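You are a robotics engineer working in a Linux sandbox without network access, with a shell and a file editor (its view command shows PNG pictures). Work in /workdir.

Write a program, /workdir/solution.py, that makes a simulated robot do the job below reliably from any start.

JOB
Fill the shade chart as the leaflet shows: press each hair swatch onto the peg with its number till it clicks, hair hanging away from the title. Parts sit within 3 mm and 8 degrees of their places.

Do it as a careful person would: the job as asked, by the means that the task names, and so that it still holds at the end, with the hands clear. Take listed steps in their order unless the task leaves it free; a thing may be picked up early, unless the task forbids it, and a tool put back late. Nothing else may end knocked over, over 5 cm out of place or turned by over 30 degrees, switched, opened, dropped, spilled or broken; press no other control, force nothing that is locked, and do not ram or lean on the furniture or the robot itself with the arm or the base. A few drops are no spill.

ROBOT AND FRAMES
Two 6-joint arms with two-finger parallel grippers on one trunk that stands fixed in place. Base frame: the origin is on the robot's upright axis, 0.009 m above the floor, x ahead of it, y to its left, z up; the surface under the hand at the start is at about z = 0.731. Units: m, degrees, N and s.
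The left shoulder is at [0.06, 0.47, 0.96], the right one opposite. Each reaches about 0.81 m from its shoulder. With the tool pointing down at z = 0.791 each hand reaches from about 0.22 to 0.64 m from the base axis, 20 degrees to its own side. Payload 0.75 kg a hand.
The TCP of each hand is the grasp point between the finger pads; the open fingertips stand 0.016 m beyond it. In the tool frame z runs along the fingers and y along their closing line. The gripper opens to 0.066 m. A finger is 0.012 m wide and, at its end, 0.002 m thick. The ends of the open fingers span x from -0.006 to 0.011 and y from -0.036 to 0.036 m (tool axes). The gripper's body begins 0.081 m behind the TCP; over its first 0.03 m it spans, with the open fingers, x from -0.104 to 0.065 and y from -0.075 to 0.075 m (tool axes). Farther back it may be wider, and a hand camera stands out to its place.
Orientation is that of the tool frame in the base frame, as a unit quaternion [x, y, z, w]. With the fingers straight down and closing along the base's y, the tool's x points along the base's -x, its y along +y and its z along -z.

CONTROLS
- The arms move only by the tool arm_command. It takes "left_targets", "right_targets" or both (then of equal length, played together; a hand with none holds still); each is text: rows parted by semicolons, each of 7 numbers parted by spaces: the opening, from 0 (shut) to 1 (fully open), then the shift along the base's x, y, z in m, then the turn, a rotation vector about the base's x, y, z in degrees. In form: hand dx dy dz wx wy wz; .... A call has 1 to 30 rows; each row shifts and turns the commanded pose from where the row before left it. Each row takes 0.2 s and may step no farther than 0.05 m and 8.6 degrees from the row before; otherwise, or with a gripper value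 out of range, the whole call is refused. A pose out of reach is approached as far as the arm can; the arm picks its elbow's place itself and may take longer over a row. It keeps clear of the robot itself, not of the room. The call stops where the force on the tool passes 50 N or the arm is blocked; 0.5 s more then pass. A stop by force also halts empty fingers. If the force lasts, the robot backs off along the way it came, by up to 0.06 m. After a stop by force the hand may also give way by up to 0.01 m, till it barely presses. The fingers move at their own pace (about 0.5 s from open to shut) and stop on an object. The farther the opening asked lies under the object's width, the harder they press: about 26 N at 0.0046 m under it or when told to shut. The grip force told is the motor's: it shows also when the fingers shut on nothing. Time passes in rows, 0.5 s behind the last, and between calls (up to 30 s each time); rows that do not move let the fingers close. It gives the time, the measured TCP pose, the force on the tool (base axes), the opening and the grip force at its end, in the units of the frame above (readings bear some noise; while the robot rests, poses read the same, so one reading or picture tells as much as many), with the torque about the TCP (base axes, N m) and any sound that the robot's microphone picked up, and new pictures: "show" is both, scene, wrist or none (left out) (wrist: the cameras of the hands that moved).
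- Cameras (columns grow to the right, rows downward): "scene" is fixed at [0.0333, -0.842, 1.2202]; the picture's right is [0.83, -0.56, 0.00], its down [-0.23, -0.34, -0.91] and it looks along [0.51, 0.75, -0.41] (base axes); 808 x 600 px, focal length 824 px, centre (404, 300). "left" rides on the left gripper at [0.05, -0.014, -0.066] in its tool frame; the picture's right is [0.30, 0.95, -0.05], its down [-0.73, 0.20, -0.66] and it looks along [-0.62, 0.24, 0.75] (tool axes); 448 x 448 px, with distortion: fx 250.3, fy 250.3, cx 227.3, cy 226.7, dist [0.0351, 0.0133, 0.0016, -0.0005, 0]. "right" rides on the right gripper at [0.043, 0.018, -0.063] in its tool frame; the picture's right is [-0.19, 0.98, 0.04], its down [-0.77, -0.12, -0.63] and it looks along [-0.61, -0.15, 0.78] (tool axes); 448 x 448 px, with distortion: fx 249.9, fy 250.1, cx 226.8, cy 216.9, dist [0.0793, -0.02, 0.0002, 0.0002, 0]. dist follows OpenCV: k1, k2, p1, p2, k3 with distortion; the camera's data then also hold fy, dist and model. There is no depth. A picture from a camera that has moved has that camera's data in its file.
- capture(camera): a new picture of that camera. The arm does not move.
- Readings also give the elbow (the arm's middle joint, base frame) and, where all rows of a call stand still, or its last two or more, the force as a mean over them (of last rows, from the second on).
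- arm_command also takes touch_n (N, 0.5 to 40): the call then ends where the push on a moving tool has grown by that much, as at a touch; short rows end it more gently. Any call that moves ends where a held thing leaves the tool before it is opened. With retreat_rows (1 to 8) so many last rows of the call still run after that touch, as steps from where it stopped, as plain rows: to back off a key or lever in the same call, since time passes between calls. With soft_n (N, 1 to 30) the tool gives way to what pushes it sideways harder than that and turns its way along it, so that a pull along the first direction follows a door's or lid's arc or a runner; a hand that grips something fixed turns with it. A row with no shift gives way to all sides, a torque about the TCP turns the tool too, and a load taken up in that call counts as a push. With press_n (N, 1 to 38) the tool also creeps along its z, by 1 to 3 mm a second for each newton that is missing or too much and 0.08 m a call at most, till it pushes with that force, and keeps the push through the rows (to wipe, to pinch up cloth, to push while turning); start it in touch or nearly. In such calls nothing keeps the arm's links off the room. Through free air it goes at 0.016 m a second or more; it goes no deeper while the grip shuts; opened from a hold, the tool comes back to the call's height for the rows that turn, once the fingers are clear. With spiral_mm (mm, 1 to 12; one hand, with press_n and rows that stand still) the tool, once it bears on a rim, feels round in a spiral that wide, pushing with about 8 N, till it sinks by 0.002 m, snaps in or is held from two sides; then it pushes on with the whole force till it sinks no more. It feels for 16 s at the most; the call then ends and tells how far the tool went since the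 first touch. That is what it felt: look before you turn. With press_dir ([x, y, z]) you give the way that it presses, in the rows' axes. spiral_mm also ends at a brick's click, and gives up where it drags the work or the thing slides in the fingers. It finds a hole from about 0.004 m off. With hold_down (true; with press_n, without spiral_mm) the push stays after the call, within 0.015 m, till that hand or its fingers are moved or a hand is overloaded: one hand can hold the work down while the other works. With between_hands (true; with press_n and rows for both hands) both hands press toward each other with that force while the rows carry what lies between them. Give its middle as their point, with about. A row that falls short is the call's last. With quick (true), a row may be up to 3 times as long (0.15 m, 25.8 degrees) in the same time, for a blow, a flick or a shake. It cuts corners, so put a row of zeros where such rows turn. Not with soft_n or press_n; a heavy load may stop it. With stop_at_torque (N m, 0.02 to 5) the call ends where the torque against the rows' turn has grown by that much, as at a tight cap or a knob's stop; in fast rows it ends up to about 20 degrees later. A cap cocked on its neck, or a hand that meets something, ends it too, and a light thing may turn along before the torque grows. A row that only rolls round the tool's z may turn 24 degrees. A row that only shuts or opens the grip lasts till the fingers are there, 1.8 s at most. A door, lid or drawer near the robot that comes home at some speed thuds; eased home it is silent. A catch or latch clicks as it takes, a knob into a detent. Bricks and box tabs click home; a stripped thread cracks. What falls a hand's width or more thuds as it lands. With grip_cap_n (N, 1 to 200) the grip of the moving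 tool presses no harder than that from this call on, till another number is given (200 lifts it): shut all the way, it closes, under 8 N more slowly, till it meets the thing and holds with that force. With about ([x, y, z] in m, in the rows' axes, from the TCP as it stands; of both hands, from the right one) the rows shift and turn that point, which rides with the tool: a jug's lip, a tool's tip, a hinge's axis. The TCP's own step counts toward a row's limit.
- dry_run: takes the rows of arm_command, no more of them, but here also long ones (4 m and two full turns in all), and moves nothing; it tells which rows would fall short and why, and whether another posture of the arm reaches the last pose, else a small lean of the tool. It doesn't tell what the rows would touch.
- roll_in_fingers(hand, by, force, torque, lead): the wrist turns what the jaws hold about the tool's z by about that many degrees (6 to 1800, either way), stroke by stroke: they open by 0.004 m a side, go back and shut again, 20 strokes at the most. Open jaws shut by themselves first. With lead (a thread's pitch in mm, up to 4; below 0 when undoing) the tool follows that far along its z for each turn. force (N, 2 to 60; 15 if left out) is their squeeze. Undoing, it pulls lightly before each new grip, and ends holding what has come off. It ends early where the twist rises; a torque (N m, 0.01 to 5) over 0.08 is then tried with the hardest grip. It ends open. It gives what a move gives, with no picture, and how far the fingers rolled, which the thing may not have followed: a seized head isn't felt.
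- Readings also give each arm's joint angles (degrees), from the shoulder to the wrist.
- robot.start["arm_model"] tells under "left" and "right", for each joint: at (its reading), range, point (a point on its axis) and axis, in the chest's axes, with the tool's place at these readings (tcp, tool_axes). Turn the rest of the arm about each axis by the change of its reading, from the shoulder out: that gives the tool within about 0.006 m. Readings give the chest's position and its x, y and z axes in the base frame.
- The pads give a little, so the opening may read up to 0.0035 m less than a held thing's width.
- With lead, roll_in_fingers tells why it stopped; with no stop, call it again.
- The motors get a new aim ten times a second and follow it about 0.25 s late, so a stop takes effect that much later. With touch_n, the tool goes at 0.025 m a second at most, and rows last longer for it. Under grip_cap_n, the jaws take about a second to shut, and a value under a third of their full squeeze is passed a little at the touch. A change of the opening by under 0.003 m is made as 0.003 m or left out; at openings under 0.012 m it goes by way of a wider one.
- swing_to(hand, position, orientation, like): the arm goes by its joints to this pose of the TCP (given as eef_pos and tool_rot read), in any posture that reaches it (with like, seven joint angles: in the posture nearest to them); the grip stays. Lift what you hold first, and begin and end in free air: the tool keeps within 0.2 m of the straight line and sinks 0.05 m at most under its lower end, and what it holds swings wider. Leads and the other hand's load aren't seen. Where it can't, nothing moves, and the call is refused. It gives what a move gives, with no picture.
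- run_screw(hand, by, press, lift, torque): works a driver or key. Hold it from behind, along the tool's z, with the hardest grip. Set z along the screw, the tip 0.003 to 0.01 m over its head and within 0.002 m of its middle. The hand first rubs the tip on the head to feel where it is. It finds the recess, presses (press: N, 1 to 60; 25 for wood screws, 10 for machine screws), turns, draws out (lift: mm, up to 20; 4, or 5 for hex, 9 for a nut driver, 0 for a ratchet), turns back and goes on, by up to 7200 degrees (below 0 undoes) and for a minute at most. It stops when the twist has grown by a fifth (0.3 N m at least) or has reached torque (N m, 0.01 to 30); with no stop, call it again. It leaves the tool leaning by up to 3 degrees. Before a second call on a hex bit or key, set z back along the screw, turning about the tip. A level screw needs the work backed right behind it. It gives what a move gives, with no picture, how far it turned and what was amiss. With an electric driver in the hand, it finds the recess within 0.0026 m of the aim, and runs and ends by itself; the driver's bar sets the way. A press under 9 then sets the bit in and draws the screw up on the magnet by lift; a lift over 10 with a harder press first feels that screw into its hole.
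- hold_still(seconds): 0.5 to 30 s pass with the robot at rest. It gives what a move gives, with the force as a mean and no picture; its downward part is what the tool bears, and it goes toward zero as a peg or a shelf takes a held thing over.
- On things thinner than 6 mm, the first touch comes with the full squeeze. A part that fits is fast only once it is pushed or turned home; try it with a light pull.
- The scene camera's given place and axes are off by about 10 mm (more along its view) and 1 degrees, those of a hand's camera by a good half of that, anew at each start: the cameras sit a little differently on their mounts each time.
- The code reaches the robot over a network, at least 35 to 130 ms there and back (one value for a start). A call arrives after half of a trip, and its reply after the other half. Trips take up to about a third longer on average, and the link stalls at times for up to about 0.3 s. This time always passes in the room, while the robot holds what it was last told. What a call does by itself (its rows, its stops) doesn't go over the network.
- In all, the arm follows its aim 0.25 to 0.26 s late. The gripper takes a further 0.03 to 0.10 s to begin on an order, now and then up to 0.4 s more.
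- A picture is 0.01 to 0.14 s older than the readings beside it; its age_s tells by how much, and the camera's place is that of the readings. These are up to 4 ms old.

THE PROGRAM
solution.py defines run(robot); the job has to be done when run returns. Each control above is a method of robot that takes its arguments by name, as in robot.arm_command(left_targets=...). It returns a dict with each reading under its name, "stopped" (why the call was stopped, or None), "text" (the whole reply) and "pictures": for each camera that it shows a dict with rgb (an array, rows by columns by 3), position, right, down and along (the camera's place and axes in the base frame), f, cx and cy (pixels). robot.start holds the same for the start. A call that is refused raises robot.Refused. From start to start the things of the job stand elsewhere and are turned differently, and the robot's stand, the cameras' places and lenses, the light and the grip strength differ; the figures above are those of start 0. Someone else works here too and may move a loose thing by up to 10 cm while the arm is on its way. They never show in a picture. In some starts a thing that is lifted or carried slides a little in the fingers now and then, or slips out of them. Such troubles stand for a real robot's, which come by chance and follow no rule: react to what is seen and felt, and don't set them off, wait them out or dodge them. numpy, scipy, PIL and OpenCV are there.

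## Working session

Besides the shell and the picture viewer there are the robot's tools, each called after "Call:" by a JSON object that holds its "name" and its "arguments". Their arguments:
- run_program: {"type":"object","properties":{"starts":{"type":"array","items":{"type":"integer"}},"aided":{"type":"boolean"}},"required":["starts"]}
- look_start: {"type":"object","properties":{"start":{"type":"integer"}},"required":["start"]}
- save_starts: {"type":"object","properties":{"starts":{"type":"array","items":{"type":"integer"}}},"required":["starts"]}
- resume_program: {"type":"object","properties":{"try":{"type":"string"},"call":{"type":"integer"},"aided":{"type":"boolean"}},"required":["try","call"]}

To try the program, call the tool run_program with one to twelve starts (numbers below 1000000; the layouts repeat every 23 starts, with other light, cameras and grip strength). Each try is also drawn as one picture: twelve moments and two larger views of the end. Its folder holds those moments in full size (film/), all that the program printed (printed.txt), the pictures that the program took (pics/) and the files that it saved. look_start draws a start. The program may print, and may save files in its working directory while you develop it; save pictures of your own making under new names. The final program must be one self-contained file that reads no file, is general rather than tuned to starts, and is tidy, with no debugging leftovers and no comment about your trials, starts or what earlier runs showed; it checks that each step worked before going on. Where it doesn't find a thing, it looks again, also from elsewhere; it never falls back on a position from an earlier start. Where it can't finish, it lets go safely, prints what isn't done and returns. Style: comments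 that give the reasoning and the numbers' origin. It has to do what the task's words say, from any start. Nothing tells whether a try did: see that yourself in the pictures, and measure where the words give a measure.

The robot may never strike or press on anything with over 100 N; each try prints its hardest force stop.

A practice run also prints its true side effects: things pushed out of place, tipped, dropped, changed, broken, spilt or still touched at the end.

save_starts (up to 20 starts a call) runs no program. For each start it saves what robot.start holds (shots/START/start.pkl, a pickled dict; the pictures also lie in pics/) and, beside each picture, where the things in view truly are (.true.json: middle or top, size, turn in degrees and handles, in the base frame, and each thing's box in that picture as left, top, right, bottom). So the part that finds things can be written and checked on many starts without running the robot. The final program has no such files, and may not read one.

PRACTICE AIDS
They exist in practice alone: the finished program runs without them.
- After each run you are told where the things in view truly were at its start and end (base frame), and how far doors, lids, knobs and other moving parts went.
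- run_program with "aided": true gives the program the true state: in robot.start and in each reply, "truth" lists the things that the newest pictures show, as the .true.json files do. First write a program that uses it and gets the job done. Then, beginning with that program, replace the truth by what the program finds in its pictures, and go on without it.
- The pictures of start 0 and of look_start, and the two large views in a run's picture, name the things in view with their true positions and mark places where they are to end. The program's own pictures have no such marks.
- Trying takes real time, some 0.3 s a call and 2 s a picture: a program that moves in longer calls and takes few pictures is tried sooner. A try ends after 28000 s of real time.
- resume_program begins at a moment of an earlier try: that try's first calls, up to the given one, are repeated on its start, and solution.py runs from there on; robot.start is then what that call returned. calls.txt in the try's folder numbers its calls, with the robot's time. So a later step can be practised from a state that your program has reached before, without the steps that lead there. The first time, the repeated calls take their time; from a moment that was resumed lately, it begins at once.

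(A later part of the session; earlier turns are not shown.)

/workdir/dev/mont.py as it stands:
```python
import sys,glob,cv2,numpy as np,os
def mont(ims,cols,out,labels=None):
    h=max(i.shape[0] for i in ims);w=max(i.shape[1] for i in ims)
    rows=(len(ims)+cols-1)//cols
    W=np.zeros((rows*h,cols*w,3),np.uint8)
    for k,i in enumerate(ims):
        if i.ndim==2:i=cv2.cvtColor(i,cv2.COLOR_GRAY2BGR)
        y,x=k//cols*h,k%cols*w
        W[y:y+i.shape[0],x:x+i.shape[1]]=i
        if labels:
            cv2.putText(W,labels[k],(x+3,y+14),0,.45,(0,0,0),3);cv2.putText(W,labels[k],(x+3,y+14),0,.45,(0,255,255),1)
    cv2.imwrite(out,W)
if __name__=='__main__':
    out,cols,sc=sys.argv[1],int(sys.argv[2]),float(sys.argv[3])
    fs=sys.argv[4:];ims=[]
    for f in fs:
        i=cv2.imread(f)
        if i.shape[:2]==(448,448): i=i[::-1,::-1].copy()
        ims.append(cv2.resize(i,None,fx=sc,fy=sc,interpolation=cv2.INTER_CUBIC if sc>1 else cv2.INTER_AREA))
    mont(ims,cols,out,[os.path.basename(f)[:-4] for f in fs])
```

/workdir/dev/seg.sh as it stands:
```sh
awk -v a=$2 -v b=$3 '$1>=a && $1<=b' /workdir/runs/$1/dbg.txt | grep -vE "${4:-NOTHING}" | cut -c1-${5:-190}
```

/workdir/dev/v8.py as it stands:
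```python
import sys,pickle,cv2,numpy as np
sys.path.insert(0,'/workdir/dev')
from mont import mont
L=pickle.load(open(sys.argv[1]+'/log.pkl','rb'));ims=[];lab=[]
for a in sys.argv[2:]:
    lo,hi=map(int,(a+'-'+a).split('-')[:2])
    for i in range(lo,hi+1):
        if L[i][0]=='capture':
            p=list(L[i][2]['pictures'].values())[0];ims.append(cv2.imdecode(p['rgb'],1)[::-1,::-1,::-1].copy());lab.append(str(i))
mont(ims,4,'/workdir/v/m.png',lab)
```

Call:
{"name": "run_program", "arguments": {"starts": [34,8,9,10,23,25,52,57], "aided": true}}

```text
start 34: the program ran to its end; ended at 1358 s after 706 calls; force stops 0; side effects: none; picture: runs/025_start34/film.png
truly, at the start (base frame, m): hair swatch middle [0.55, -0.148, 0.745], turned 113.0 degrees; hair swatch middle [0.735, -0.23, 0.745], turned -100.0 degrees; hair swatch middle [0.657, -0.146, 0.745], turned -95.0 degrees; hair swatch middle [0.508, 0.255, 0.745], turned -77.0 degrees; hair swatch middle [0.382, -0.231, 0.745], turned 115.0 degrees; hair swatch middle [0.465, -0.204, 0.745], turned -101.0 degrees; hair swatch middle [0.498, 0.416, 0.745], turned 77.0 degrees; hair swatch middle [0.629, 0.397, 0.745], turned 125.0 degrees; hair swatch middle [0.545, -0.259, 0.745], turned -53.0 degrees; hair swatch middle [0.32, 0.175, 0.745], turned 123.0 degrees; hair swatch middle [0.6, 0.295, 0.745], turned 71.0 degrees; hair swatch middle [0.34, 0.337, 0.745], turned -73.0 degrees; shade chart middle [0.539, 0.059, 0.749], turned -84.0 degrees
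truly, at the end (base frame, m): hair swatch middle [0.573, 0.191, 0.762], turned -83.0 degrees; hair swatch middle [0.581, 0.116, 0.762], turned -85.0 degrees; hair swatch middle [0.59, 0.041, 0.762], turned -84.0 degrees; hair swatch middle [0.598, -0.035, 0.762], turned -84.0 degrees; hair swatch middle [0.495, 0.182, 0.762], turned -84.0 degrees; hair swatch middle [0.503, 0.107, 0.762], turned -84.0 degrees; hair swatch middle [0.512, 0.032, 0.762], turned -84.0 degrees; hair swatch middle [0.52, -0.044, 0.762], turned -83.0 degrees; hair swatch middle [0.417, 0.174, 0.762], turned -84.0 degrees; hair swatch middle [0.425, 0.098, 0.762], turned -83.0 degrees; hair swatch middle [0.433, 0.023, 0.762], turned -84.0 degrees; hair swatch middle [0.442, -0.052, 0.762], turned -84.0 degrees
12 of 12 swatches have clicked onto their pegs.

start 8: the program ran to its end; ended at 837 s after 441 calls; force stops 0; side effects: none; picture: runs/025_start8/film.png
truly, at the start (base frame, m): hair swatch middle [0.473, 0.206, 0.745], turned -69.0 degrees; hair swatch middle [0.682, 0.286, 0.745], turned 104.0 degrees; hair swatch middle [0.596, -0.364, 0.745], turned -128.0 degrees; hair swatch middle [0.311, -0.163, 0.745], turned -98.0 degrees; hair swatch middle [0.648, 0.22, 0.745], turned -122.0 degrees; hair swatch middle [0.334, -0.296, 0.745], turned -93.0 degrees; hair swatch middle [0.562, 0.303, 0.745], turned 63.0 degrees; hair swatch middle [0.506, -0.252, 0.745], turned 81.0 degrees; hair swatch middle [0.468, -0.316, 0.745], turned 87.0 degrees; hair swatch middle [0.558, 0.187, 0.745], turned -94.0 degrees; hair swatch middle [0.59, -0.287, 0.745], turned 88.0 degrees; hair swatch middle [0.354, 0.202, 0.745], turned 89.0 degrees; shade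 chart middle [0.541, -0.023, 0.748], turned -96.0 degrees
truly, at the end (base frame, m): hair swatch middle [0.603, 0.094, 0.762], turned -96.0 degrees; hair swatch middle [0.595, 0.019, 0.762], turned -96.0 degrees; hair swatch middle [0.586, -0.056, 0.762], turned -97.0 degrees; hair swatch middle [0.577, -0.132, 0.762], turned -97.0 degrees; hair swatch middle [0.525, 0.103, 0.762], turned -96.0 degrees; hair swatch middle [0.517, 0.028, 0.762], turned -97.0 degrees; hair swatch middle [0.508, -0.047, 0.762], turned -97.0 degrees; hair swatch middle [0.499, -0.123, 0.762], turned -97.0 degrees; hair swatch middle [0.447, 0.112, 0.762], turned -96.0 degrees; hair swatch middle [0.438, 0.037, 0.762], turned -97.0 degrees; hair swatch middle [0.43, -0.038, 0.762], turned -98.0 degrees; hair swatch middle [0.421, -0.113, 0.762], turned -98.0 degrees
12 of 12 swatches have clicked onto their pegs.

start 9: the program ran to its end; ended at 1061 s after 560 calls; force stops 1, the hardest at 50 N; side effects: none; picture: runs/025_start9/film.png
truly, at the start (base frame, m): hair swatch middle [0.395, 0.249, 0.749], turned 90.0 degrees; hair swatch middle [0.642, 0.349, 0.749], turned 102.0 degrees; hair swatch middle [0.402, -0.284, 0.749], turned -119.0 degrees; hair swatch middle [0.496, 0.259, 0.749], turned -65.0 degrees; hair swatch middle [0.334, -0.168, 0.749], turned -111.0 degrees; hair swatch middle [0.527, 0.32, 0.749], turned -79.0 degrees; hair swatch middle [0.341, -0.249, 0.749], turned 124.0 degrees; hair swatch middle [0.633, -0.306, 0.749], turned -65.0 degrees; hair swatch middle [0.527, -0.226, 0.749], turned -88.0 degrees; hair swatch middle [0.386, 0.386, 0.749], turned -113.0 degrees; hair swatch middle [0.665, -0.234, 0.749],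 turned 93.0 degrees; hair swatch middle [0.606, 0.256, 0.749], turned -108.0 degrees; shade chart middle [0.527, 0.031, 0.752], turned -89.0 degrees
truly, at the end (base frame, m): hair swatch middle [0.57, 0.15, 0.765], turned -89.0 degrees; hair swatch middle [0.57, 0.077, 0.765], turned -90.0 degrees; hair swatch middle [0.571, 0.004, 0.765], turned -89.0 degrees; hair swatch middle [0.572, -0.069, 0.765], turned -89.0 degrees; hair swatch middle [0.494, 0.149, 0.765], turned -89.0 degrees; hair swatch middle [0.494, 0.076, 0.765], turned -89.0 degrees; hair swatch middle [0.495, 0.003, 0.765], turned -90.0 degrees; hair swatch middle [0.496, -0.07, 0.765], turned -90.0 degrees; hair swatch middle [0.418, 0.148, 0.765], turned -89.0 degrees; hair swatch middle [0.418, 0.075, 0.765], turned -89.0 degrees; hair swatch middle [0.541, -0.281, 0.749], turned 89.0 degrees; hair swatch middle [0.42, -0.07, 0.765], turned -90.0 degrees
Not done: row 3, peg 3 from the left: no hand can bring its swatch there
11 of 12 swatches have clicked onto their pegs.

start 10: the program ran to its end; ended at 1045 s after 554 calls; force stops 0; side effects: none; picture: runs/025_start10/film.png
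truly, at the start (base frame, m): hair swatch middle [0.694, 0.32, 0.746], turned -66.0 degrees; hair swatch middle [0.547, 0.268, 0.746], turned -111.0 degrees; hair swatch middle [0.333, 0.278, 0.746], turned 87.0 degrees; hair swatch middle [0.41, -0.216, 0.746], turned -121.0 degrees; hair swatch middle [0.505, -0.23, 0.746], turned 78.0 degrees; hair swatch middle [0.426, -0.3, 0.746], turned 88.0 degrees; hair swatch middle [0.646, 0.23, 0.746], turned 103.0 degrees; hair swatch middle [0.608, -0.293, 0.746], turned -109.0 degrees; hair swatch middle [0.62, -0.217, 0.746], turned -120.0 degrees; hair swatch middle [0.455, 0.246, 0.746], turned -79.0 degrees; hair swatch middle [0.302, -0.209, 0.746], turned -109.0 degrees; hair swatch middle [0.507, 0.361, 0.746], turned -116.0 degrees; shade chart middle [0.52, 0.019, 0.749], turned -91.0 degrees
truly, at the end (base frame, m): hair swatch middle [0.567, 0.145, 0.763], turned -91.0 degrees; hair swatch middle [0.565, 0.069, 0.763], turned -92.0 degrees; hair swatch middle [0.564, -0.008, 0.763], turned -91.0 degrees; hair swatch middle [0.562, -0.084, 0.763], turned -92.0 degrees; hair swatch middle [0.487, 0.146, 0.763], turned -91.0 degrees; hair swatch middle [0.486, 0.07, 0.763], turned -91.0 degrees; hair swatch middle [0.484, -0.006, 0.763], turned -91.0 degrees; hair swatch middle [0.483, -0.082, 0.763], turned -92.0 degrees; hair swatch middle [0.408, 0.148, 0.763], turned -91.0 degrees; hair swatch middle [0.406, 0.072, 0.763], turned -92.0 degrees; hair swatch middle [0.405, -0.005, 0.763], turned -91.0 degrees; hair swatch middle [0.403, -0.081, 0.763], turned -91.0 degrees
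12 of 12 swatches have clicked onto their pegs.

start 23: the program ran to its end; ended at 1035 s after 555 calls; force stops 0; side effects: none; picture: runs/025_start23/film.png
truly, at the start (base frame, m): hair swatch middle [0.73, -0.325, 0.739], turned -100.0 degrees; hair swatch middle [0.631, -0.328, 0.739], turned -94.0 degrees; hair swatch middle [0.654, 0.241, 0.739], turned 123.0 degrees; hair swatch middle [0.557, 0.213, 0.739], turned 71.0 degrees; hair swatch middle [0.611, 0.136, 0.739], turned 58.0 degrees; hair swatch middle [0.355, -0.357, 0.739], turned -75.0 degrees; hair swatch middle [0.526, 0.117, 0.739], turned -72.0 degrees; hair swatch middle [0.431, 0.134, 0.739], turned -65.0 degrees; hair swatch middle [0.53, -0.284, 0.739], turned -68.0 degrees; hair swatch middle [0.31, -0.207, 0.739], turned -114.0 degrees; hair swatch middle [0.465, -0.429, 0.739], turned -101.0 degrees; hair swatch middle [0.344, 0.141, 0.739], turned 117.0 degrees; shade chart middle [0.532, -0.084, 0.742], turned -90.0 degrees
truly, at the end (base frame, m): hair swatch middle [0.578, 0.034, 0.754], turned -90.0 degrees; hair swatch middle [0.578, -0.036, 0.754], turned -91.0 degrees; hair swatch middle [0.577, -0.107, 0.754], turned -89.0 degrees; hair swatch middle [0.577, -0.177, 0.754], turned -91.0 degrees; hair swatch middle [0.505, 0.035, 0.754], turned -90.0 degrees; hair swatch middle [0.504, -0.036, 0.754], turned -90.0 degrees; hair swatch middle [0.504, -0.106, 0.754], turned -90.0 degrees; hair swatch middle [0.503, -0.176, 0.754], turned -90.0 degrees; hair swatch middle [0.432, 0.035, 0.754], turned -90.0 degrees; hair swatch middle [0.431, -0.035, 0.754], turned -90.0 degrees; hair swatch middle [0.431, -0.105, 0.754], turned -91.0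 degrees; hair swatch middle [0.43, -0.176, 0.754], turned -90.0 degrees
12 of 12 swatches have clicked onto their pegs.

start 25: the program ran to its end; ended at 997 s after 524 calls; force stops 0; side effects: none; picture: runs/025_start25/film.png
truly, at the start (base frame, m): hair swatch middle [0.404, -0.219, 0.741], turned -146.0 degrees; hair swatch middle [0.632, 0.22, 0.741], turned -106.0 degrees; hair swatch middle [0.486, -0.328, 0.741], turned 110.0 degrees; hair swatch middle [0.642, 0.352, 0.741], turned 85.0 degrees; hair swatch middle [0.518, -0.258, 0.741], turned 90.0 degrees; hair swatch middle [0.324, 0.158, 0.741], turned 100.0 degrees; hair swatch middle [0.342, 0.235, 0.741], turned 119.0 degrees; hair swatch middle [0.692, -0.282, 0.741], turned -113.0 degrees; hair swatch middle [0.606, -0.223, 0.741], turned -59.0 degrees; hair swatch middle [0.301, -0.258, 0.741], turned 105.0 degrees; hair swatch middle [0.54, 0.239, 0.741], turned 90.0 degrees; hair swatch middle [0.539, 0.386, 0.741], turned 96.0 degrees; shade chart middle [0.524, 0.014, 0.744], turned -91.0 degrees
truly, at the end (base frame, m): hair swatch middle [0.578, 0.145, 0.758], turned -91.0 degrees; hair swatch middle [0.576, 0.066, 0.758], turned -91.0 degrees; hair swatch middle [0.574, -0.013, 0.758], turned -91.0 degrees; hair swatch middle [0.573, -0.092, 0.758], turned -91.0 degrees; hair swatch middle [0.496, 0.147, 0.758], turned -91.0 degrees; hair swatch middle [0.494, 0.068, 0.758], turned -91.0 degrees; hair swatch middle [0.492, -0.011, 0.758], turned -91.0 degrees; hair swatch middle [0.49, -0.09, 0.758], turned -91.0 degrees; hair swatch middle [0.413, 0.148, 0.758], turned -90.0 degrees; hair swatch middle [0.412, 0.069, 0.758], turned -91.0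 degrees; hair swatch middle [0.41, -0.01, 0.758], turned -91.0 degrees; hair swatch middle [0.408, -0.088, 0.758], turned -92.0 degrees
12 of 12 swatches have clicked onto their pegs.

start 52: the program ran to its end; ended at 901 s after 495 calls; force stops 0; side effects: none; picture: runs/025_start52/film.png
truly, at the start (base frame, m): hair swatch middle [0.532, -0.349, 0.741], turned 79.0 degrees; hair swatch middle [0.55, 0.308, 0.741], turned -115.0 degrees; hair swatch middle [0.549, -0.196, 0.741], turned -78.0 degrees; hair swatch middle [0.445, -0.219, 0.741], turned -145.0 degrees; hair swatch middle [0.361, -0.287, 0.741], turned 61.0 degrees; hair swatch middle [0.625, 0.258, 0.741], turned -111.0 degrees; hair swatch middle [0.496, 0.373, 0.741], turned -79.0 degrees; hair swatch middle [0.695, -0.202, 0.741], turned -144.0 degrees; hair swatch middle [0.428, 0.241, 0.741], turned -74.0 degrees; hair swatch middle [0.426, 0.304, 0.741], turned -69.0 degrees; hair swatch middle [0.538, 0.247, 0.741], turned -80.0 degrees; hair swatch middle [0.644, -0.283, 0.741], turned -118.0 degrees; shade chart middle [0.545, 0.015, 0.744], turned -87.0 degrees
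truly, at the end (base frame, m): hair swatch middle [0.589, 0.143, 0.758], turned -87.0 degrees; hair swatch middle [0.592, 0.067, 0.758], turned -87.0 degrees; hair swatch middle [0.596, -0.009, 0.758], turned -88.0 degrees; hair swatch middle [0.51, 0.14, 0.758], turned -87.0 degrees; hair swatch middle [0.513, 0.063, 0.758], turned -87.0 degrees; hair swatch middle [0.516, -0.013, 0.758], turned -88.0 degrees; hair swatch middle [0.52, -0.089, 0.758], turned -88.0 degrees; hair swatch middle [0.43, 0.136, 0.758], turned -87.0 degrees; hair swatch middle [0.434, 0.06, 0.758], turned -87.0 degrees; hair swatch middle [0.437, -0.016, 0.758], turned -87.0 degrees; hair swatch middle [0.44, -0.093, 0.758], turned -87.0 degrees
12 of 12 swatches have clicked onto their pegs.

start 57: the program ran to its end; ended at 1133 s after 619 calls; force stops 0; side effects: none; picture: runs/025_start57/film.png
truly, at the start (base frame, m): hair swatch middle [0.55, -0.147, 0.745], turned 113.0 degrees; hair swatch middle [0.735, -0.23, 0.745], turned -100.0 degrees; hair swatch middle [0.657, -0.146, 0.745], turned -95.0 degrees; hair swatch middle [0.508, 0.255, 0.745], turned -77.0 degrees; hair swatch middle [0.382, -0.231, 0.745], turned 115.0 degrees; hair swatch middle [0.465, -0.203, 0.745], turned -101.0 degrees; hair swatch middle [0.498, 0.416, 0.745], turned 77.0 degrees; hair swatch middle [0.629, 0.397, 0.745], turned 125.0 degrees; hair swatch middle [0.545, -0.259, 0.745], turned -53.0 degrees; hair swatch middle [0.32, 0.176, 0.745], turned 123.0 degrees; hair swatch middle [0.6, 0.295, 0.745], turned 71.0 degrees; hair swatch middle [0.34, 0.337, 0.745], turned -73.0 degrees; shade chart middle [0.539, 0.059, 0.749], turned -84.0 degrees
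truly, at the end (base frame, m): hair swatch middle [0.577, 0.189, 0.762], turned -84.0 degrees; hair swatch middle [0.585, 0.114, 0.762], turned -84.0 degrees; hair swatch middle [0.593, 0.039, 0.762], turned -86.0 degrees; hair swatch middle [0.601, -0.037, 0.762], turned -84.0 degrees; hair swatch middle [0.499, 0.181, 0.762], turned -84.0 degrees; hair swatch middle [0.507, 0.106, 0.762], turned -84.0 degrees; hair swatch middle [0.515, 0.03, 0.762], turned -84.0 degrees; hair swatch middle [0.523, -0.045, 0.762], turned -84.0 degrees; hair swatch middle [0.421, 0.173, 0.762], turned -84.0 degrees; hair swatch middle [0.429, 0.097, 0.762], turned -84.0 degrees; hair swatch middle [0.437, 0.022, 0.762], turned -84.0 degrees; hair swatch middle [0.445, -0.053, 0.762], turned -83.0 degrees
12 of 12 swatches have clicked onto their pegs.
```

```bash
cd /workdir; sed -i 's/pressed/(pressed|topped)/' dev/sm.sh; cat dev/sm.sh; bash dev/sm.sh '025_*' | grep -v 'review\|SLIDE'
```

```text
for r in "$@"; do for d in /workdir/runs/$r; do echo "== $(basename $d)"; grep -E "SETBACK|STOP|bearings|thud|SLIDE|review|PRINT" $d/dbg.txt | cut -c1-170; grep -E "(pressed|topped)|snap" $d/dbg.txt | awk '/snap/{n="!";next}{gsub(/[\[\]]/," ");printf "%s:%.0f%s ",$4,$7,(n=="!"?"! ":"");n=""}END{print ""}'; done; done
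== 025_start10
54 77s bearings <517 24 755 -0d> 1.03 12 [0, 1, 2, 3, 4, 5, 6, 7, 8, 9, 10, 11]
554 1045s PRINT 12 of 12 swatches have clicked onto their pegs.
8:2 20:2 24:-0!  8:6 8:1 20:1 24:-0!  8:7 8:2 20:1!  8:2 20:2 24:1 34:-1!  8:2 20:2 24:1 34:-1!  8:7 8:2 20:3 24:2 34:6!  8:2 20:2 24:1 34:-1!  8:1 20:1 24:-0!  8:2 20:2 24:1 34:-1!  8:2 20:2 24:1 34:-1!  8:3 20:3 24:1!  8:1 20:1 24:1 34:-1!  
== 025_start23
54 73s bearings <534 -84 745 0d> 0.947 12 [0, 1, 2, 3, 4, 5, 6, 7, 8, 9, 10, 11]
555 1035s PRINT 12 of 12 swatches have clicked onto their pegs.
8:2 20:2 24:1!  8:2 20:2 24:-0!  8:2 20:2 24:-0!  8:2 20:2 24:-0!  8:1 20:1 24:-0!  8:2 20:2 24:-0!  8:2 20:1!  8:1 20:0!  8:1 20:-0!  8:2 20:2 24:0!  8:2 20:3 24:-0!  8:1 20:1 24:-0!  
== 025_start25
54 76s bearings <528 18 750 -1d> 1.06 12 [0, 1, 2, 3, 4, 5, 6, 7, 8, 9, 10, 11]
524 997s PRINT 12 of 12 swatches have clicked onto their pegs.
8:1 20:-0!  8:1!  8:2 20:0!  8:7 8:8 8:1 20:-1!  8:1!  8:2 20:1!  8:1 20:0!  8:8 8:1!  8:1 20:0!  8:2 20:0!  8:2 20:1!  8:0!  
== 025_start34
54 72s bearings <533 58 754 6d> 1.02 13 [0, 1, 2, 3, 4, 5, 6, 7, 8, 9, 10, 11]
208 391s SETBACK 2 the swatch is not where it was
216 410s SETBACK 2 no hand can bring its swatch there
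277 513s SETBACK 2 no hand can bring its swatch there
446 852s STOP stopped in row 18 (right hand): the held thing left the tool; the commanded pose is now the measured one
446 852s SETBACK slide stopped in row 18 (right hand): the held thing left the tool; the commanded pose is now the measured one
706 1358s PRINT 12 of 12 swatches have clicked onto their pegs.
8:1 20:1 24:0 34:-1!  8:6 8:2 20:2 24:0 34:-1!  8:4 20:4 8:1 20:1 24:-0!  8:1 20:1 24:0 34:-1!  8:1 20:1 24:0 34:-1!  8:1 20:1 24:1 34:-1!  8:1 20:1 24:-0!  stopped:18 slide:0 8:1 20:1 24:-0!  8:2 20:0!  8:1 20:1 24:1 34:-1!  8:2 20:-0!  8:8 8:2 20:2 24:-0!  
== 025_start52
54 73s bearings <548 13 749 3d> 1.03 12 [0, 1, 2, 3, 4, 5, 6, 7, 8, 9, 10, 11]
495 901s PRINT 12 of 12 swatches have clicked onto their pegs.
8:2 20:2 24:-0!  8:2 20:1!  8:5 8:6 8:1 20:1 24:0!  8:2 20:1!  8:2 20:2 24:-0!  8:1 20:1 24:0!  8:1 20:1 24:0!  8:1 20:0!  8:2 20:2 24:-0!  8:3 20:1!  8:1 20:2 24:0!  8:4 20:1 24:0!  
== 025_start57
54 72s bearings <533 59 754 6d> 1.02 12 [0, 1, 2, 3, 4, 5, 6, 7, 8, 9, 10, 11]
619 1133s PRINT 12 of 12 swatches have clicked onto their pegs.
8:1 20:1 24:1 34:-1!  8:1 20:1 24:1 34:-1!  8:2 20:2 24:1!  8:7 8:7 8:2 20:-0!  8:2 20:2 24:-0!  8:2 20:2 24:0!  8:2 20:2 24:0!  8:1!  8:1 20:1 24:1 34:-1!  8:7 8:1 20:1 24:0!  8:2 20:2 24:0!  8:1 20:1 24:0!  
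== 025_start8
54 78s bearings <545 -20 754 -6d> 1.02 13 [0, 1, 2, 3, 4, 5, 6, 7, 8, 9, 10, 11]
356 671s SETBACK 9 the swatch is not where it was
441 837s PRINT 12 of 12 swatches have clicked onto their pegs.
8:1!  8:1!  8:1!  8:1!  8:7 8:0!  8:3 20:1!  8:1!  8:0!  8:1!  8:0!  8:0!  8:1!  
== 025_start9
54 76s bearings <524 32 758 1d> 0.983 12 [0, 1, 2, 3, 4, 5, 6, 7, 8, 9, 10, 11]
427 778s SETBACK 10 the swatch is not where it was
438 803s SETBACK 10 the swatch is not where it was
458 856s SETBACK 10 the fingers did not close on it
474 892s STOP stopped in row 4 (right hand): the force on the tool passed its limit at 50 N (the readings are from after the stop); the commanded pose is now the measured
477 896s STOP stopped in row 6 (right hand): the held thing left the tool; the commanded pose is now the measured one
481 902s SETBACK 10 stopped in row 4 (right hand): the force on the tool passed its limit at 50 N (the readings are from after the stop); the commanded pose is now the me
486 913s SETBACK 10 no hand can bring its swatch there
531 999s SETBACK 10 no hand can bring its swatch there
542 1021s SETBACK 10 no hand can bring its swatch there
553 1044s SETBACK 10 no hand can bring its swatch there
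560 1061s PRINT Not done: row 3, peg 3 from the left: no hand can bring its swatch there
560 1061s PRINT 11 of 12 swatches have clicked onto their pegs.
8:1 20:-0!  8:6 8:6 8:6 8:-1!  8:2 20:1!  8:0!  8:1 20:0!  8:2 20:1!  8:2 20:1!  8:2 20:0!  8:1 20:0!  8:2 20:1!  stopped:4 stopped:4 stopped:6 10:0 8:1 20:0!  
```

```bash
cd /workdir && sed -i 's/(pressed|topped)|snap/ (pressed|topped) |snap/' dev/sm.sh; bash dev/seg.sh 025_start9 410 487 'approach|settle|chart \['; echo; bash dev/seg.sh 025_start34 190 218 'approach|settle'; grep -B3 -A12 'topped 34 \[.* [5-6]\.[0-9]*\]' runs/025_start10/dbg.txt; python3 dev/v8.py runs/025_start9 424-486
```

```text
411 750s    grip 66 66.1
412 750s    seated 0.993 [ 0.1 -0.1  0.4  0.  -0.   0.7]
412 750s PLAN 10 R(180,15) <638 -233 742 -177d> <515 -280 742 180d>
415 758s    inspect 1.2 [-0.4 -0.   0.   0.   0.   0.3]
419 765s    grip 0 23.2
424 772s    grip 36.2 36.1
425 774s PLAN 10 R(180,-15) <514 -279 742 180d> None
427 778s SETBACK 10 the swatch is not where it was
435 796s PLAN 10 R(0,15) <484 -77 742 5d> None
438 803s SETBACK 10 the swatch is not where it was
443 819s PLAN 10 R(170,25) <575 -86 761 179d> <550 -146 761 179d>
445 821s    inspect 1.36 [ -20.2  -22.5    6.   -37.3   -3.1 -173.9]
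455 852s    grip 0 0
455 852s    holds [-128.2  -88.7   -0.4] 23.9
457 854s    grip 13 12.9
458 856s SETBACK 10 the fingers did not close on it
465 874s PLAN 10 R(0,25,hair-22) <596 -64 758 2d> <550 -200 742 60d>
468 882s    inspect 1.39 [-1.8  0.5  1.9  0.   0.2 -0.1]
472 889s    grip 0 23.2
474 892s STOP stopped in row 4 (right hand): the force on the tool passed its limit at 50 N (the readings are from after the stop); the commanded pose is now the measured one
474 892s    setback stopped in row 4 (right hand): the force on the tool passed its limit at 50 N (the readings are from after the stop); the commanded pose is now the measured one
477 896s STOP stopped in row 6 (right hand): the held thing left the tool; the commanded pose is now the measured one
480 900s    grip 13 12.9
481 902s SETBACK 10 stopped in row 4 (right hand): the force on the tool passed its limit at 50 N (the readings are from after the stop); the commanded pose is now the measured one
486 913s SETBACK 10 no hand can bring its swatch there
486 913s PLAN 11 L(0,15) <623 251 742 -18d> <305 -0 742 0d>

191 358s    pressed 8 [-0.2 -0.2  2.1 -0.   0.1 -0.2]
192 361s    pressed 20 [-0.3 -0.1  2.  -0.   0.1 -0.3]
194 363s    grip 36.8 36.8
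196 366s    grip 66 65.8
197 366s    chart [-0.1 -0.4 -0.1 -0.1 -0.2  0. ]
197 366s    seated 0.99 [-0.1 -0.2  0.7  1.  -0.4 -0.5]
198 368s    grip 0 0
201 375s    topped 24 [ 1.7 -0.9  0.5]
202 379s     ['heard: snap']
202 379s    topped 34 [-0.2  0.2 -1.1]
204 382s    grip 66 65.8
205 382s    chart [ 0.2 -0.   0.1 -0.1 -0.2  0. ]
205 382s    seated 0.995 [-0.   0.   0.4  0.2 -0.  -1. ]
205 382s PLAN 2 R(10,30,DRAW-22) <673 -150 737 -7d> <615 -180 737 -7d>
208 391s SETBACK 2 the swatch is not where it was
216 410s    chart [-0.1 -0.2  0.2  0.2 -0.1  0. ]
216 410s SETBACK 2 no hand can bring its swatch there
216 410s PLAN 3 L(0,0) <481 319 737 -30d> <313 -13 754 7d>
218 413s    inspect 1.44 [ 1.3  0.7  0.   0.   0.  -0.4]
305 560s    settle 3 [ 0.1 -0.9 -2.8]
306 563s    topped 24 [ 0.2 -0.9  2.1]
307 567s     ['heard: snap']
307 567s    topped 34 [-1.3  1.7  5.9]
309 570s    grip 66 65.6
310 570s    chart [0.2 0.  0.7 0.2 0.1 0.1]
310 570s    seated 0.944 [ 0.2  0.1  1.6 -0.2 -0.2  0. ]
310 570s PLAN 6 L(0,-5) <616 231 739 -166d> None
313 582s    inspect 1.4 [-2.   0.8  0.   0.   0.  -0.1]
314 584s      approach [ 2.4 -2.   0.3]
315 585s    settle 2 [-1.6  0.4 -2.4]
316 586s      approach [-2.   1.1  2.7]
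317 588s      approach [ 2.2 -0.6  0.4]
318 589s    settle 3 [ 0.1 -0.2 -0.6]
319 591s    grip 0 24
322 598s    in_hand 0.967 [-0.7  0.   0.   0.1 -0.7  0. ]
```

View /workdir/v/m.png

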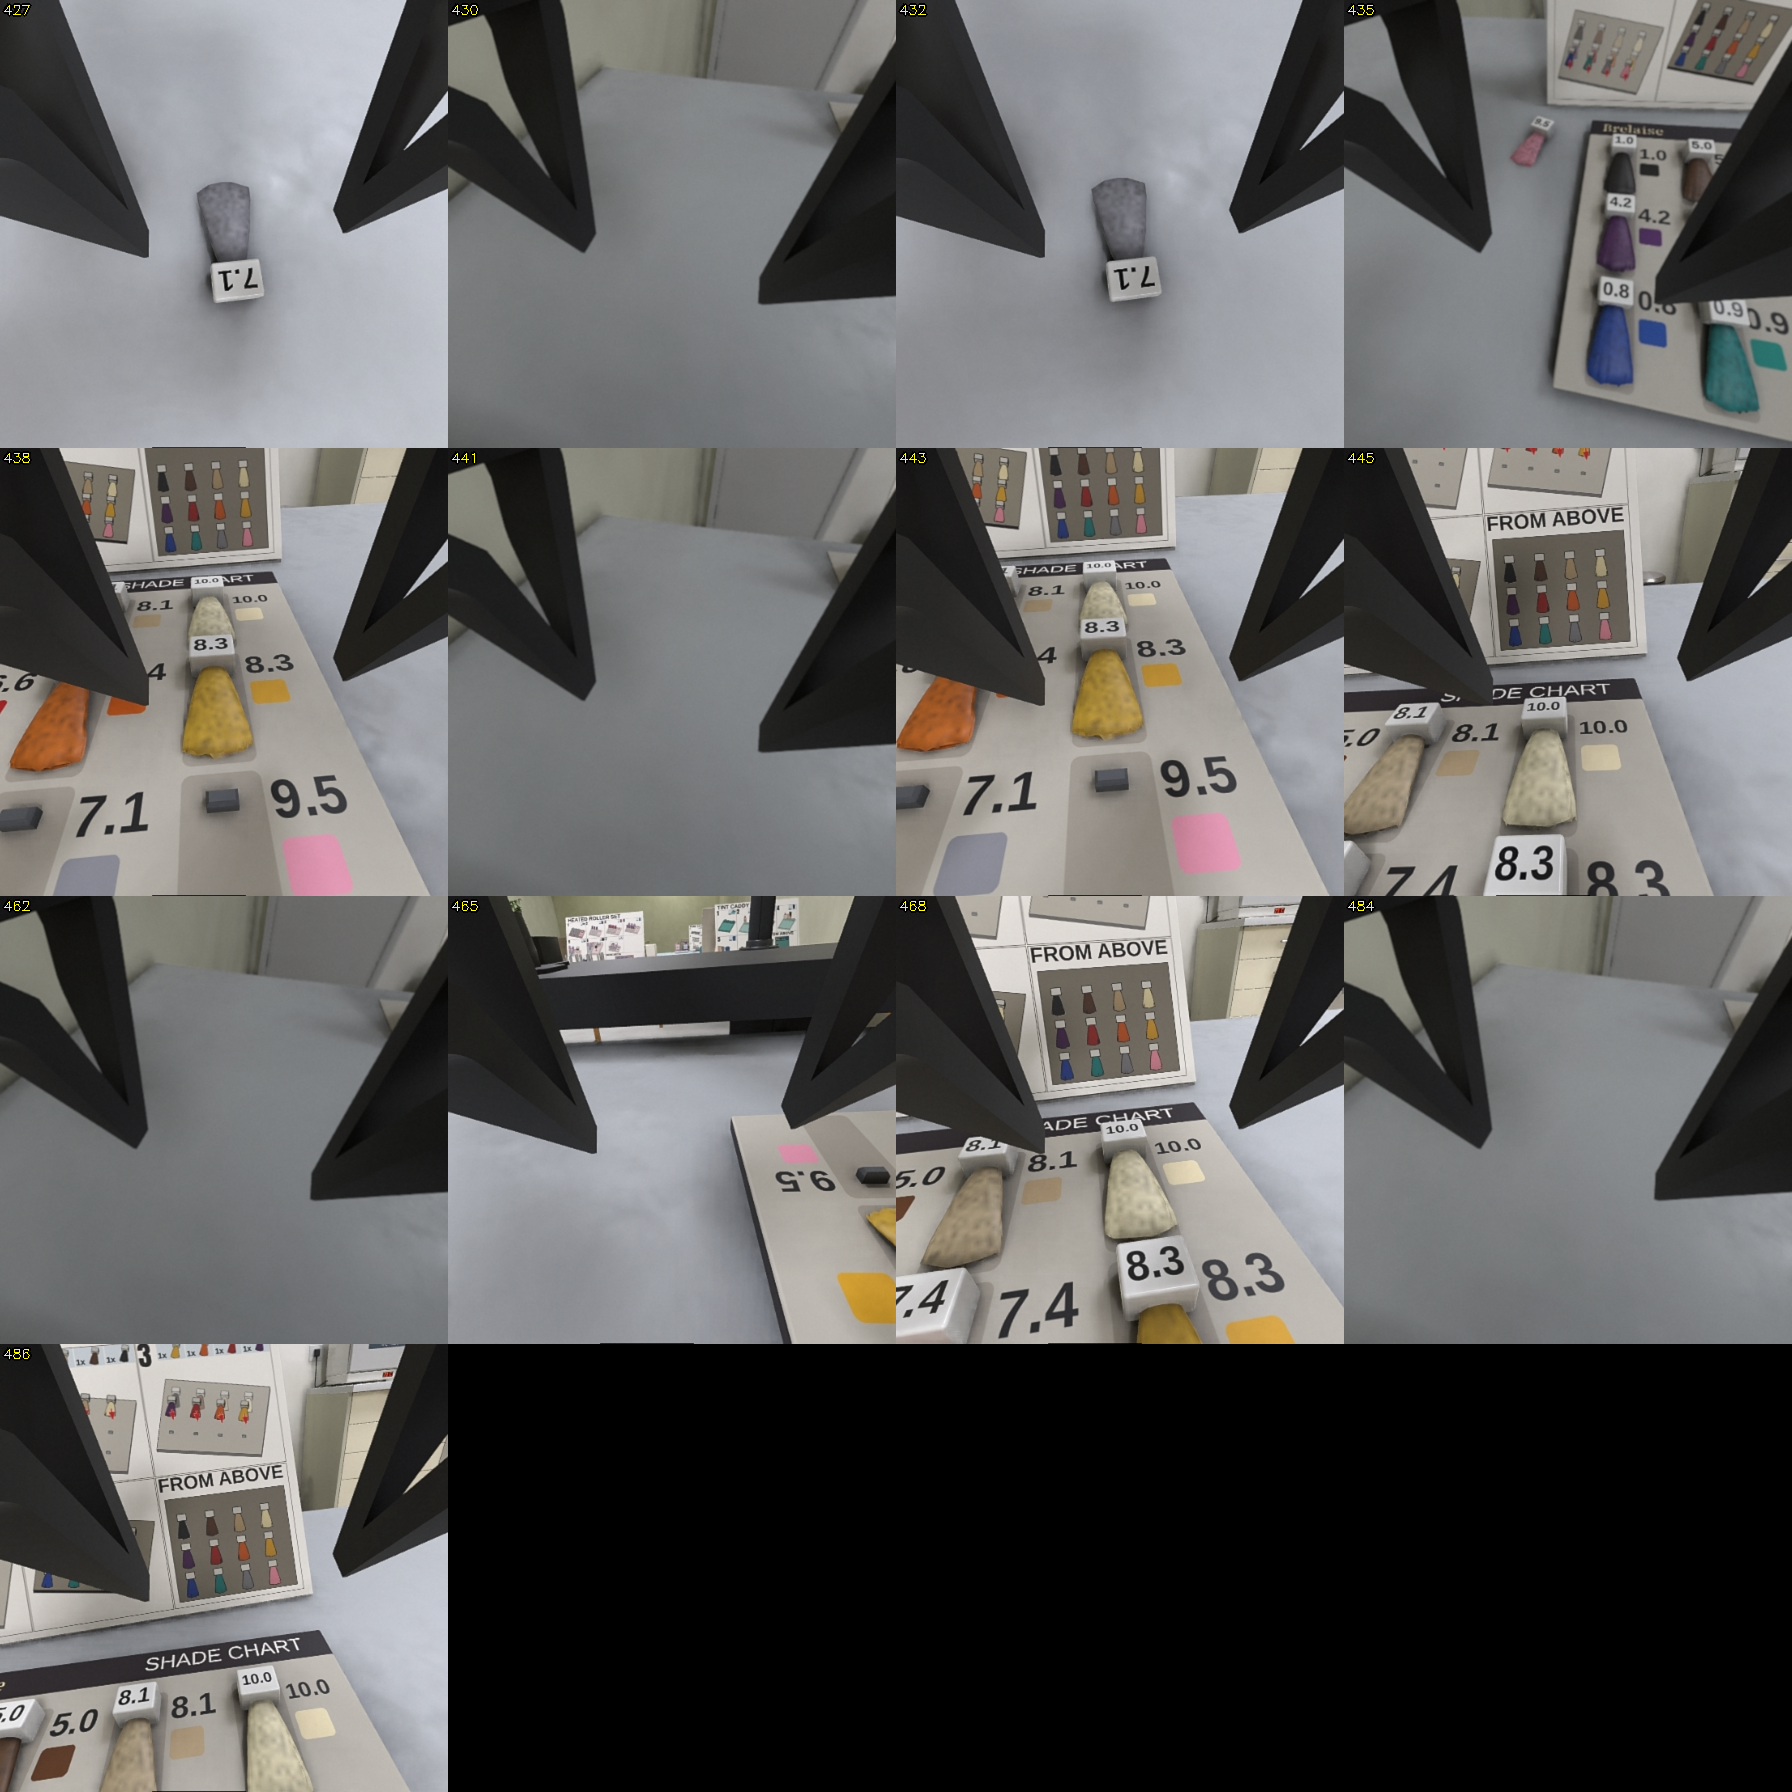

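```bash
cd /workdir && cat dev/v4.py dev/v5.py dev/v6.py; ls runs; du -sh runs; df -h /workdir | tail -1; python3 dev/v8.py runs/025_start34 206-216
```

```text
exec(open('/workdir/dev/off.py').read())
def tposes(S,v):
    out=[]
    for t in v.truth:
        if 'swatch' in t['name']:
            p=S.G@level(*t['centre'][:2],t['foot_top_z'][0],(t['yaw']+90)*DEG)@shift(.024*S.chart.scale)
            out.append(p)
    return out
if __name__=='__main__':
  for run in ('012_start0','012_start6','012_start2'):
    S=replay(run)
    ii=sorted({int(l.split()[0]) for l in open(f'/workdir/runs/{run}/dbg.txt') if 'setback the chart' in l})
    for i in ii[::max(1,len(ii)//14)]:
        v=S.view(i);o=chart_outline(S.chart.scale)
        if v.chart is None: print(i,'nochart');continue
        for sw in tposes(S,v): o=select(o,~swatch_blocks(sw,S.chart.scale,place_of(v.pose),carry(v.chart,o.points)))
        st=None
        for r in (12,8):
            f=fit_outline(v,lambda e:o,v.chart,[.02]*3+[3*DEG]*3,r,st);st=f.pose
        print(run,i,'%.2f'%support(f),f.found.sum(),f.seen.sum(),vector_from(inverse(v.chart)@f.pose)*MMD)
exec(open('/workdir/dev/v4.py').read().split("if __name__")[0])
ims=[];lab=[]
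for run,i,xy in (('012_start6',616,(.394,-.084)),('012_start6',776,(.46,.077)),('012_start2',271,(.472,.072)),('012_start2',1016,(.439,0)),('012_start0',1798,(.322,0)),('012_start6',807,(.46,.077))):
    S=replay(run);i=min(S.caps,key=lambda c:abs(c-i));v=S.view(i);sc=S.chart.scale
    T=[t for t in v.truth if 'swatch' in t['name']];P=tposes(S,v);k=np.argmin([length(p[:2,3]-xy) for p in P]);p=P[k]
    print(run,i,T[k],vector_from(p)*MMD)
    g=flatten(p,S.chart.pose[2,3])
    for score,guess in scan(v,swatch_outline(5*Z,sc),g,.018,np.arange(0,360,10)*DEG,.0015)[:3]:
        q,m=fit_swatch(v,guess,sc)
        l=track_swatch(v,guess,LEANING,sc,count=6000)[0];l,b=fit_swatch(v,l,sc,[.002]*3+[3*DEG]*3,.001)
        print('  ',round(score,2),vector_from(inverse(g)@guess)*MMD,round(m,2),round(b,2),vector_from(inverse(g)@l)*MMD)
    ims.append(draw(v,[],1.4));lab.append(run+' '+str(i))
mont(ims,3,'/workdir/v/m.png',lab)
exec(open('/workdir/dev/v4.py').read().split("if __name__")[0])
for run in sys.argv[1:]:
    S=replay(run);sc=S.chart.scale;R=[]
    for i in S.caps[30::max(1,len(S.caps)//45)]:
        v=S.view(i)
        if v.chart is None or v.width<.06: continue
        P=tposes(S,v)
        for peg in range(12):
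            seat=S.chart.seat(peg,v.chart);d=min([length(place_of(p)-place_of(seat)) for p in P]+[1])
            if .004<d<.04 or not v.shows(spine(seat@shift(z=.008),sc)).all(): continue
            q,m=fit_swatch(v,seat,sc);r=read_swatch(v,q,sc)
            R.append((d<.004,length(place_of(seat)-place_of(v.pose)),m,apart(q,seat)*1000,abs(yaw_of(inverse(q)@seat))/DEG,mismatch(r,S.fields[peg]),peg))
    R=np.array(R)
    for f in (1,0):
        for lo,hi in ((0,.17),(.17,.24),(.24,.32),(.32,1)):
            r=R[(R[:,0]==f)&(R[:,1]>lo)&(R[:,1]<hi)&(R[:,2]>0)]
            if len(r): print(run,f,lo,len(r),'merit',np.percentile(r[:,2],[0,10,50,90,100]),'off',np.percentile(r[:,3],[50,90,100]),'yaw',np.percentile(r[:,4],[50,90,100]),'mis',np.percentile(r[:,5],[0,50,90]))
002_start0
003_start0
004_start0
005_start0
006_start1
006_start10
006_start11
006_start2
006_start23
006_start3
006_start4
006_start5
006_start6
006_start7
006_start8
006_start9
007_start1
008_start1
009_start1
010_start1
010_start3
011_start1
012_start0
012_start2
012_start4
012_start6
013_start4
014_start4
015_start4
016_start0
016_start11
016_start2
016_start29
017_start11
018_start11
019_start1
019_start27
019_start3
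019_start34
019_start5
019_start7
020_start34
021_start34
022_start34
023_start34
024_start1
025_start10
025_start23
025_start25
025_start34
025_start52
025_start57
025_start8
025_start9
3.1G	runs
/dev/vda        252G  4.6G   77G   6% /
```

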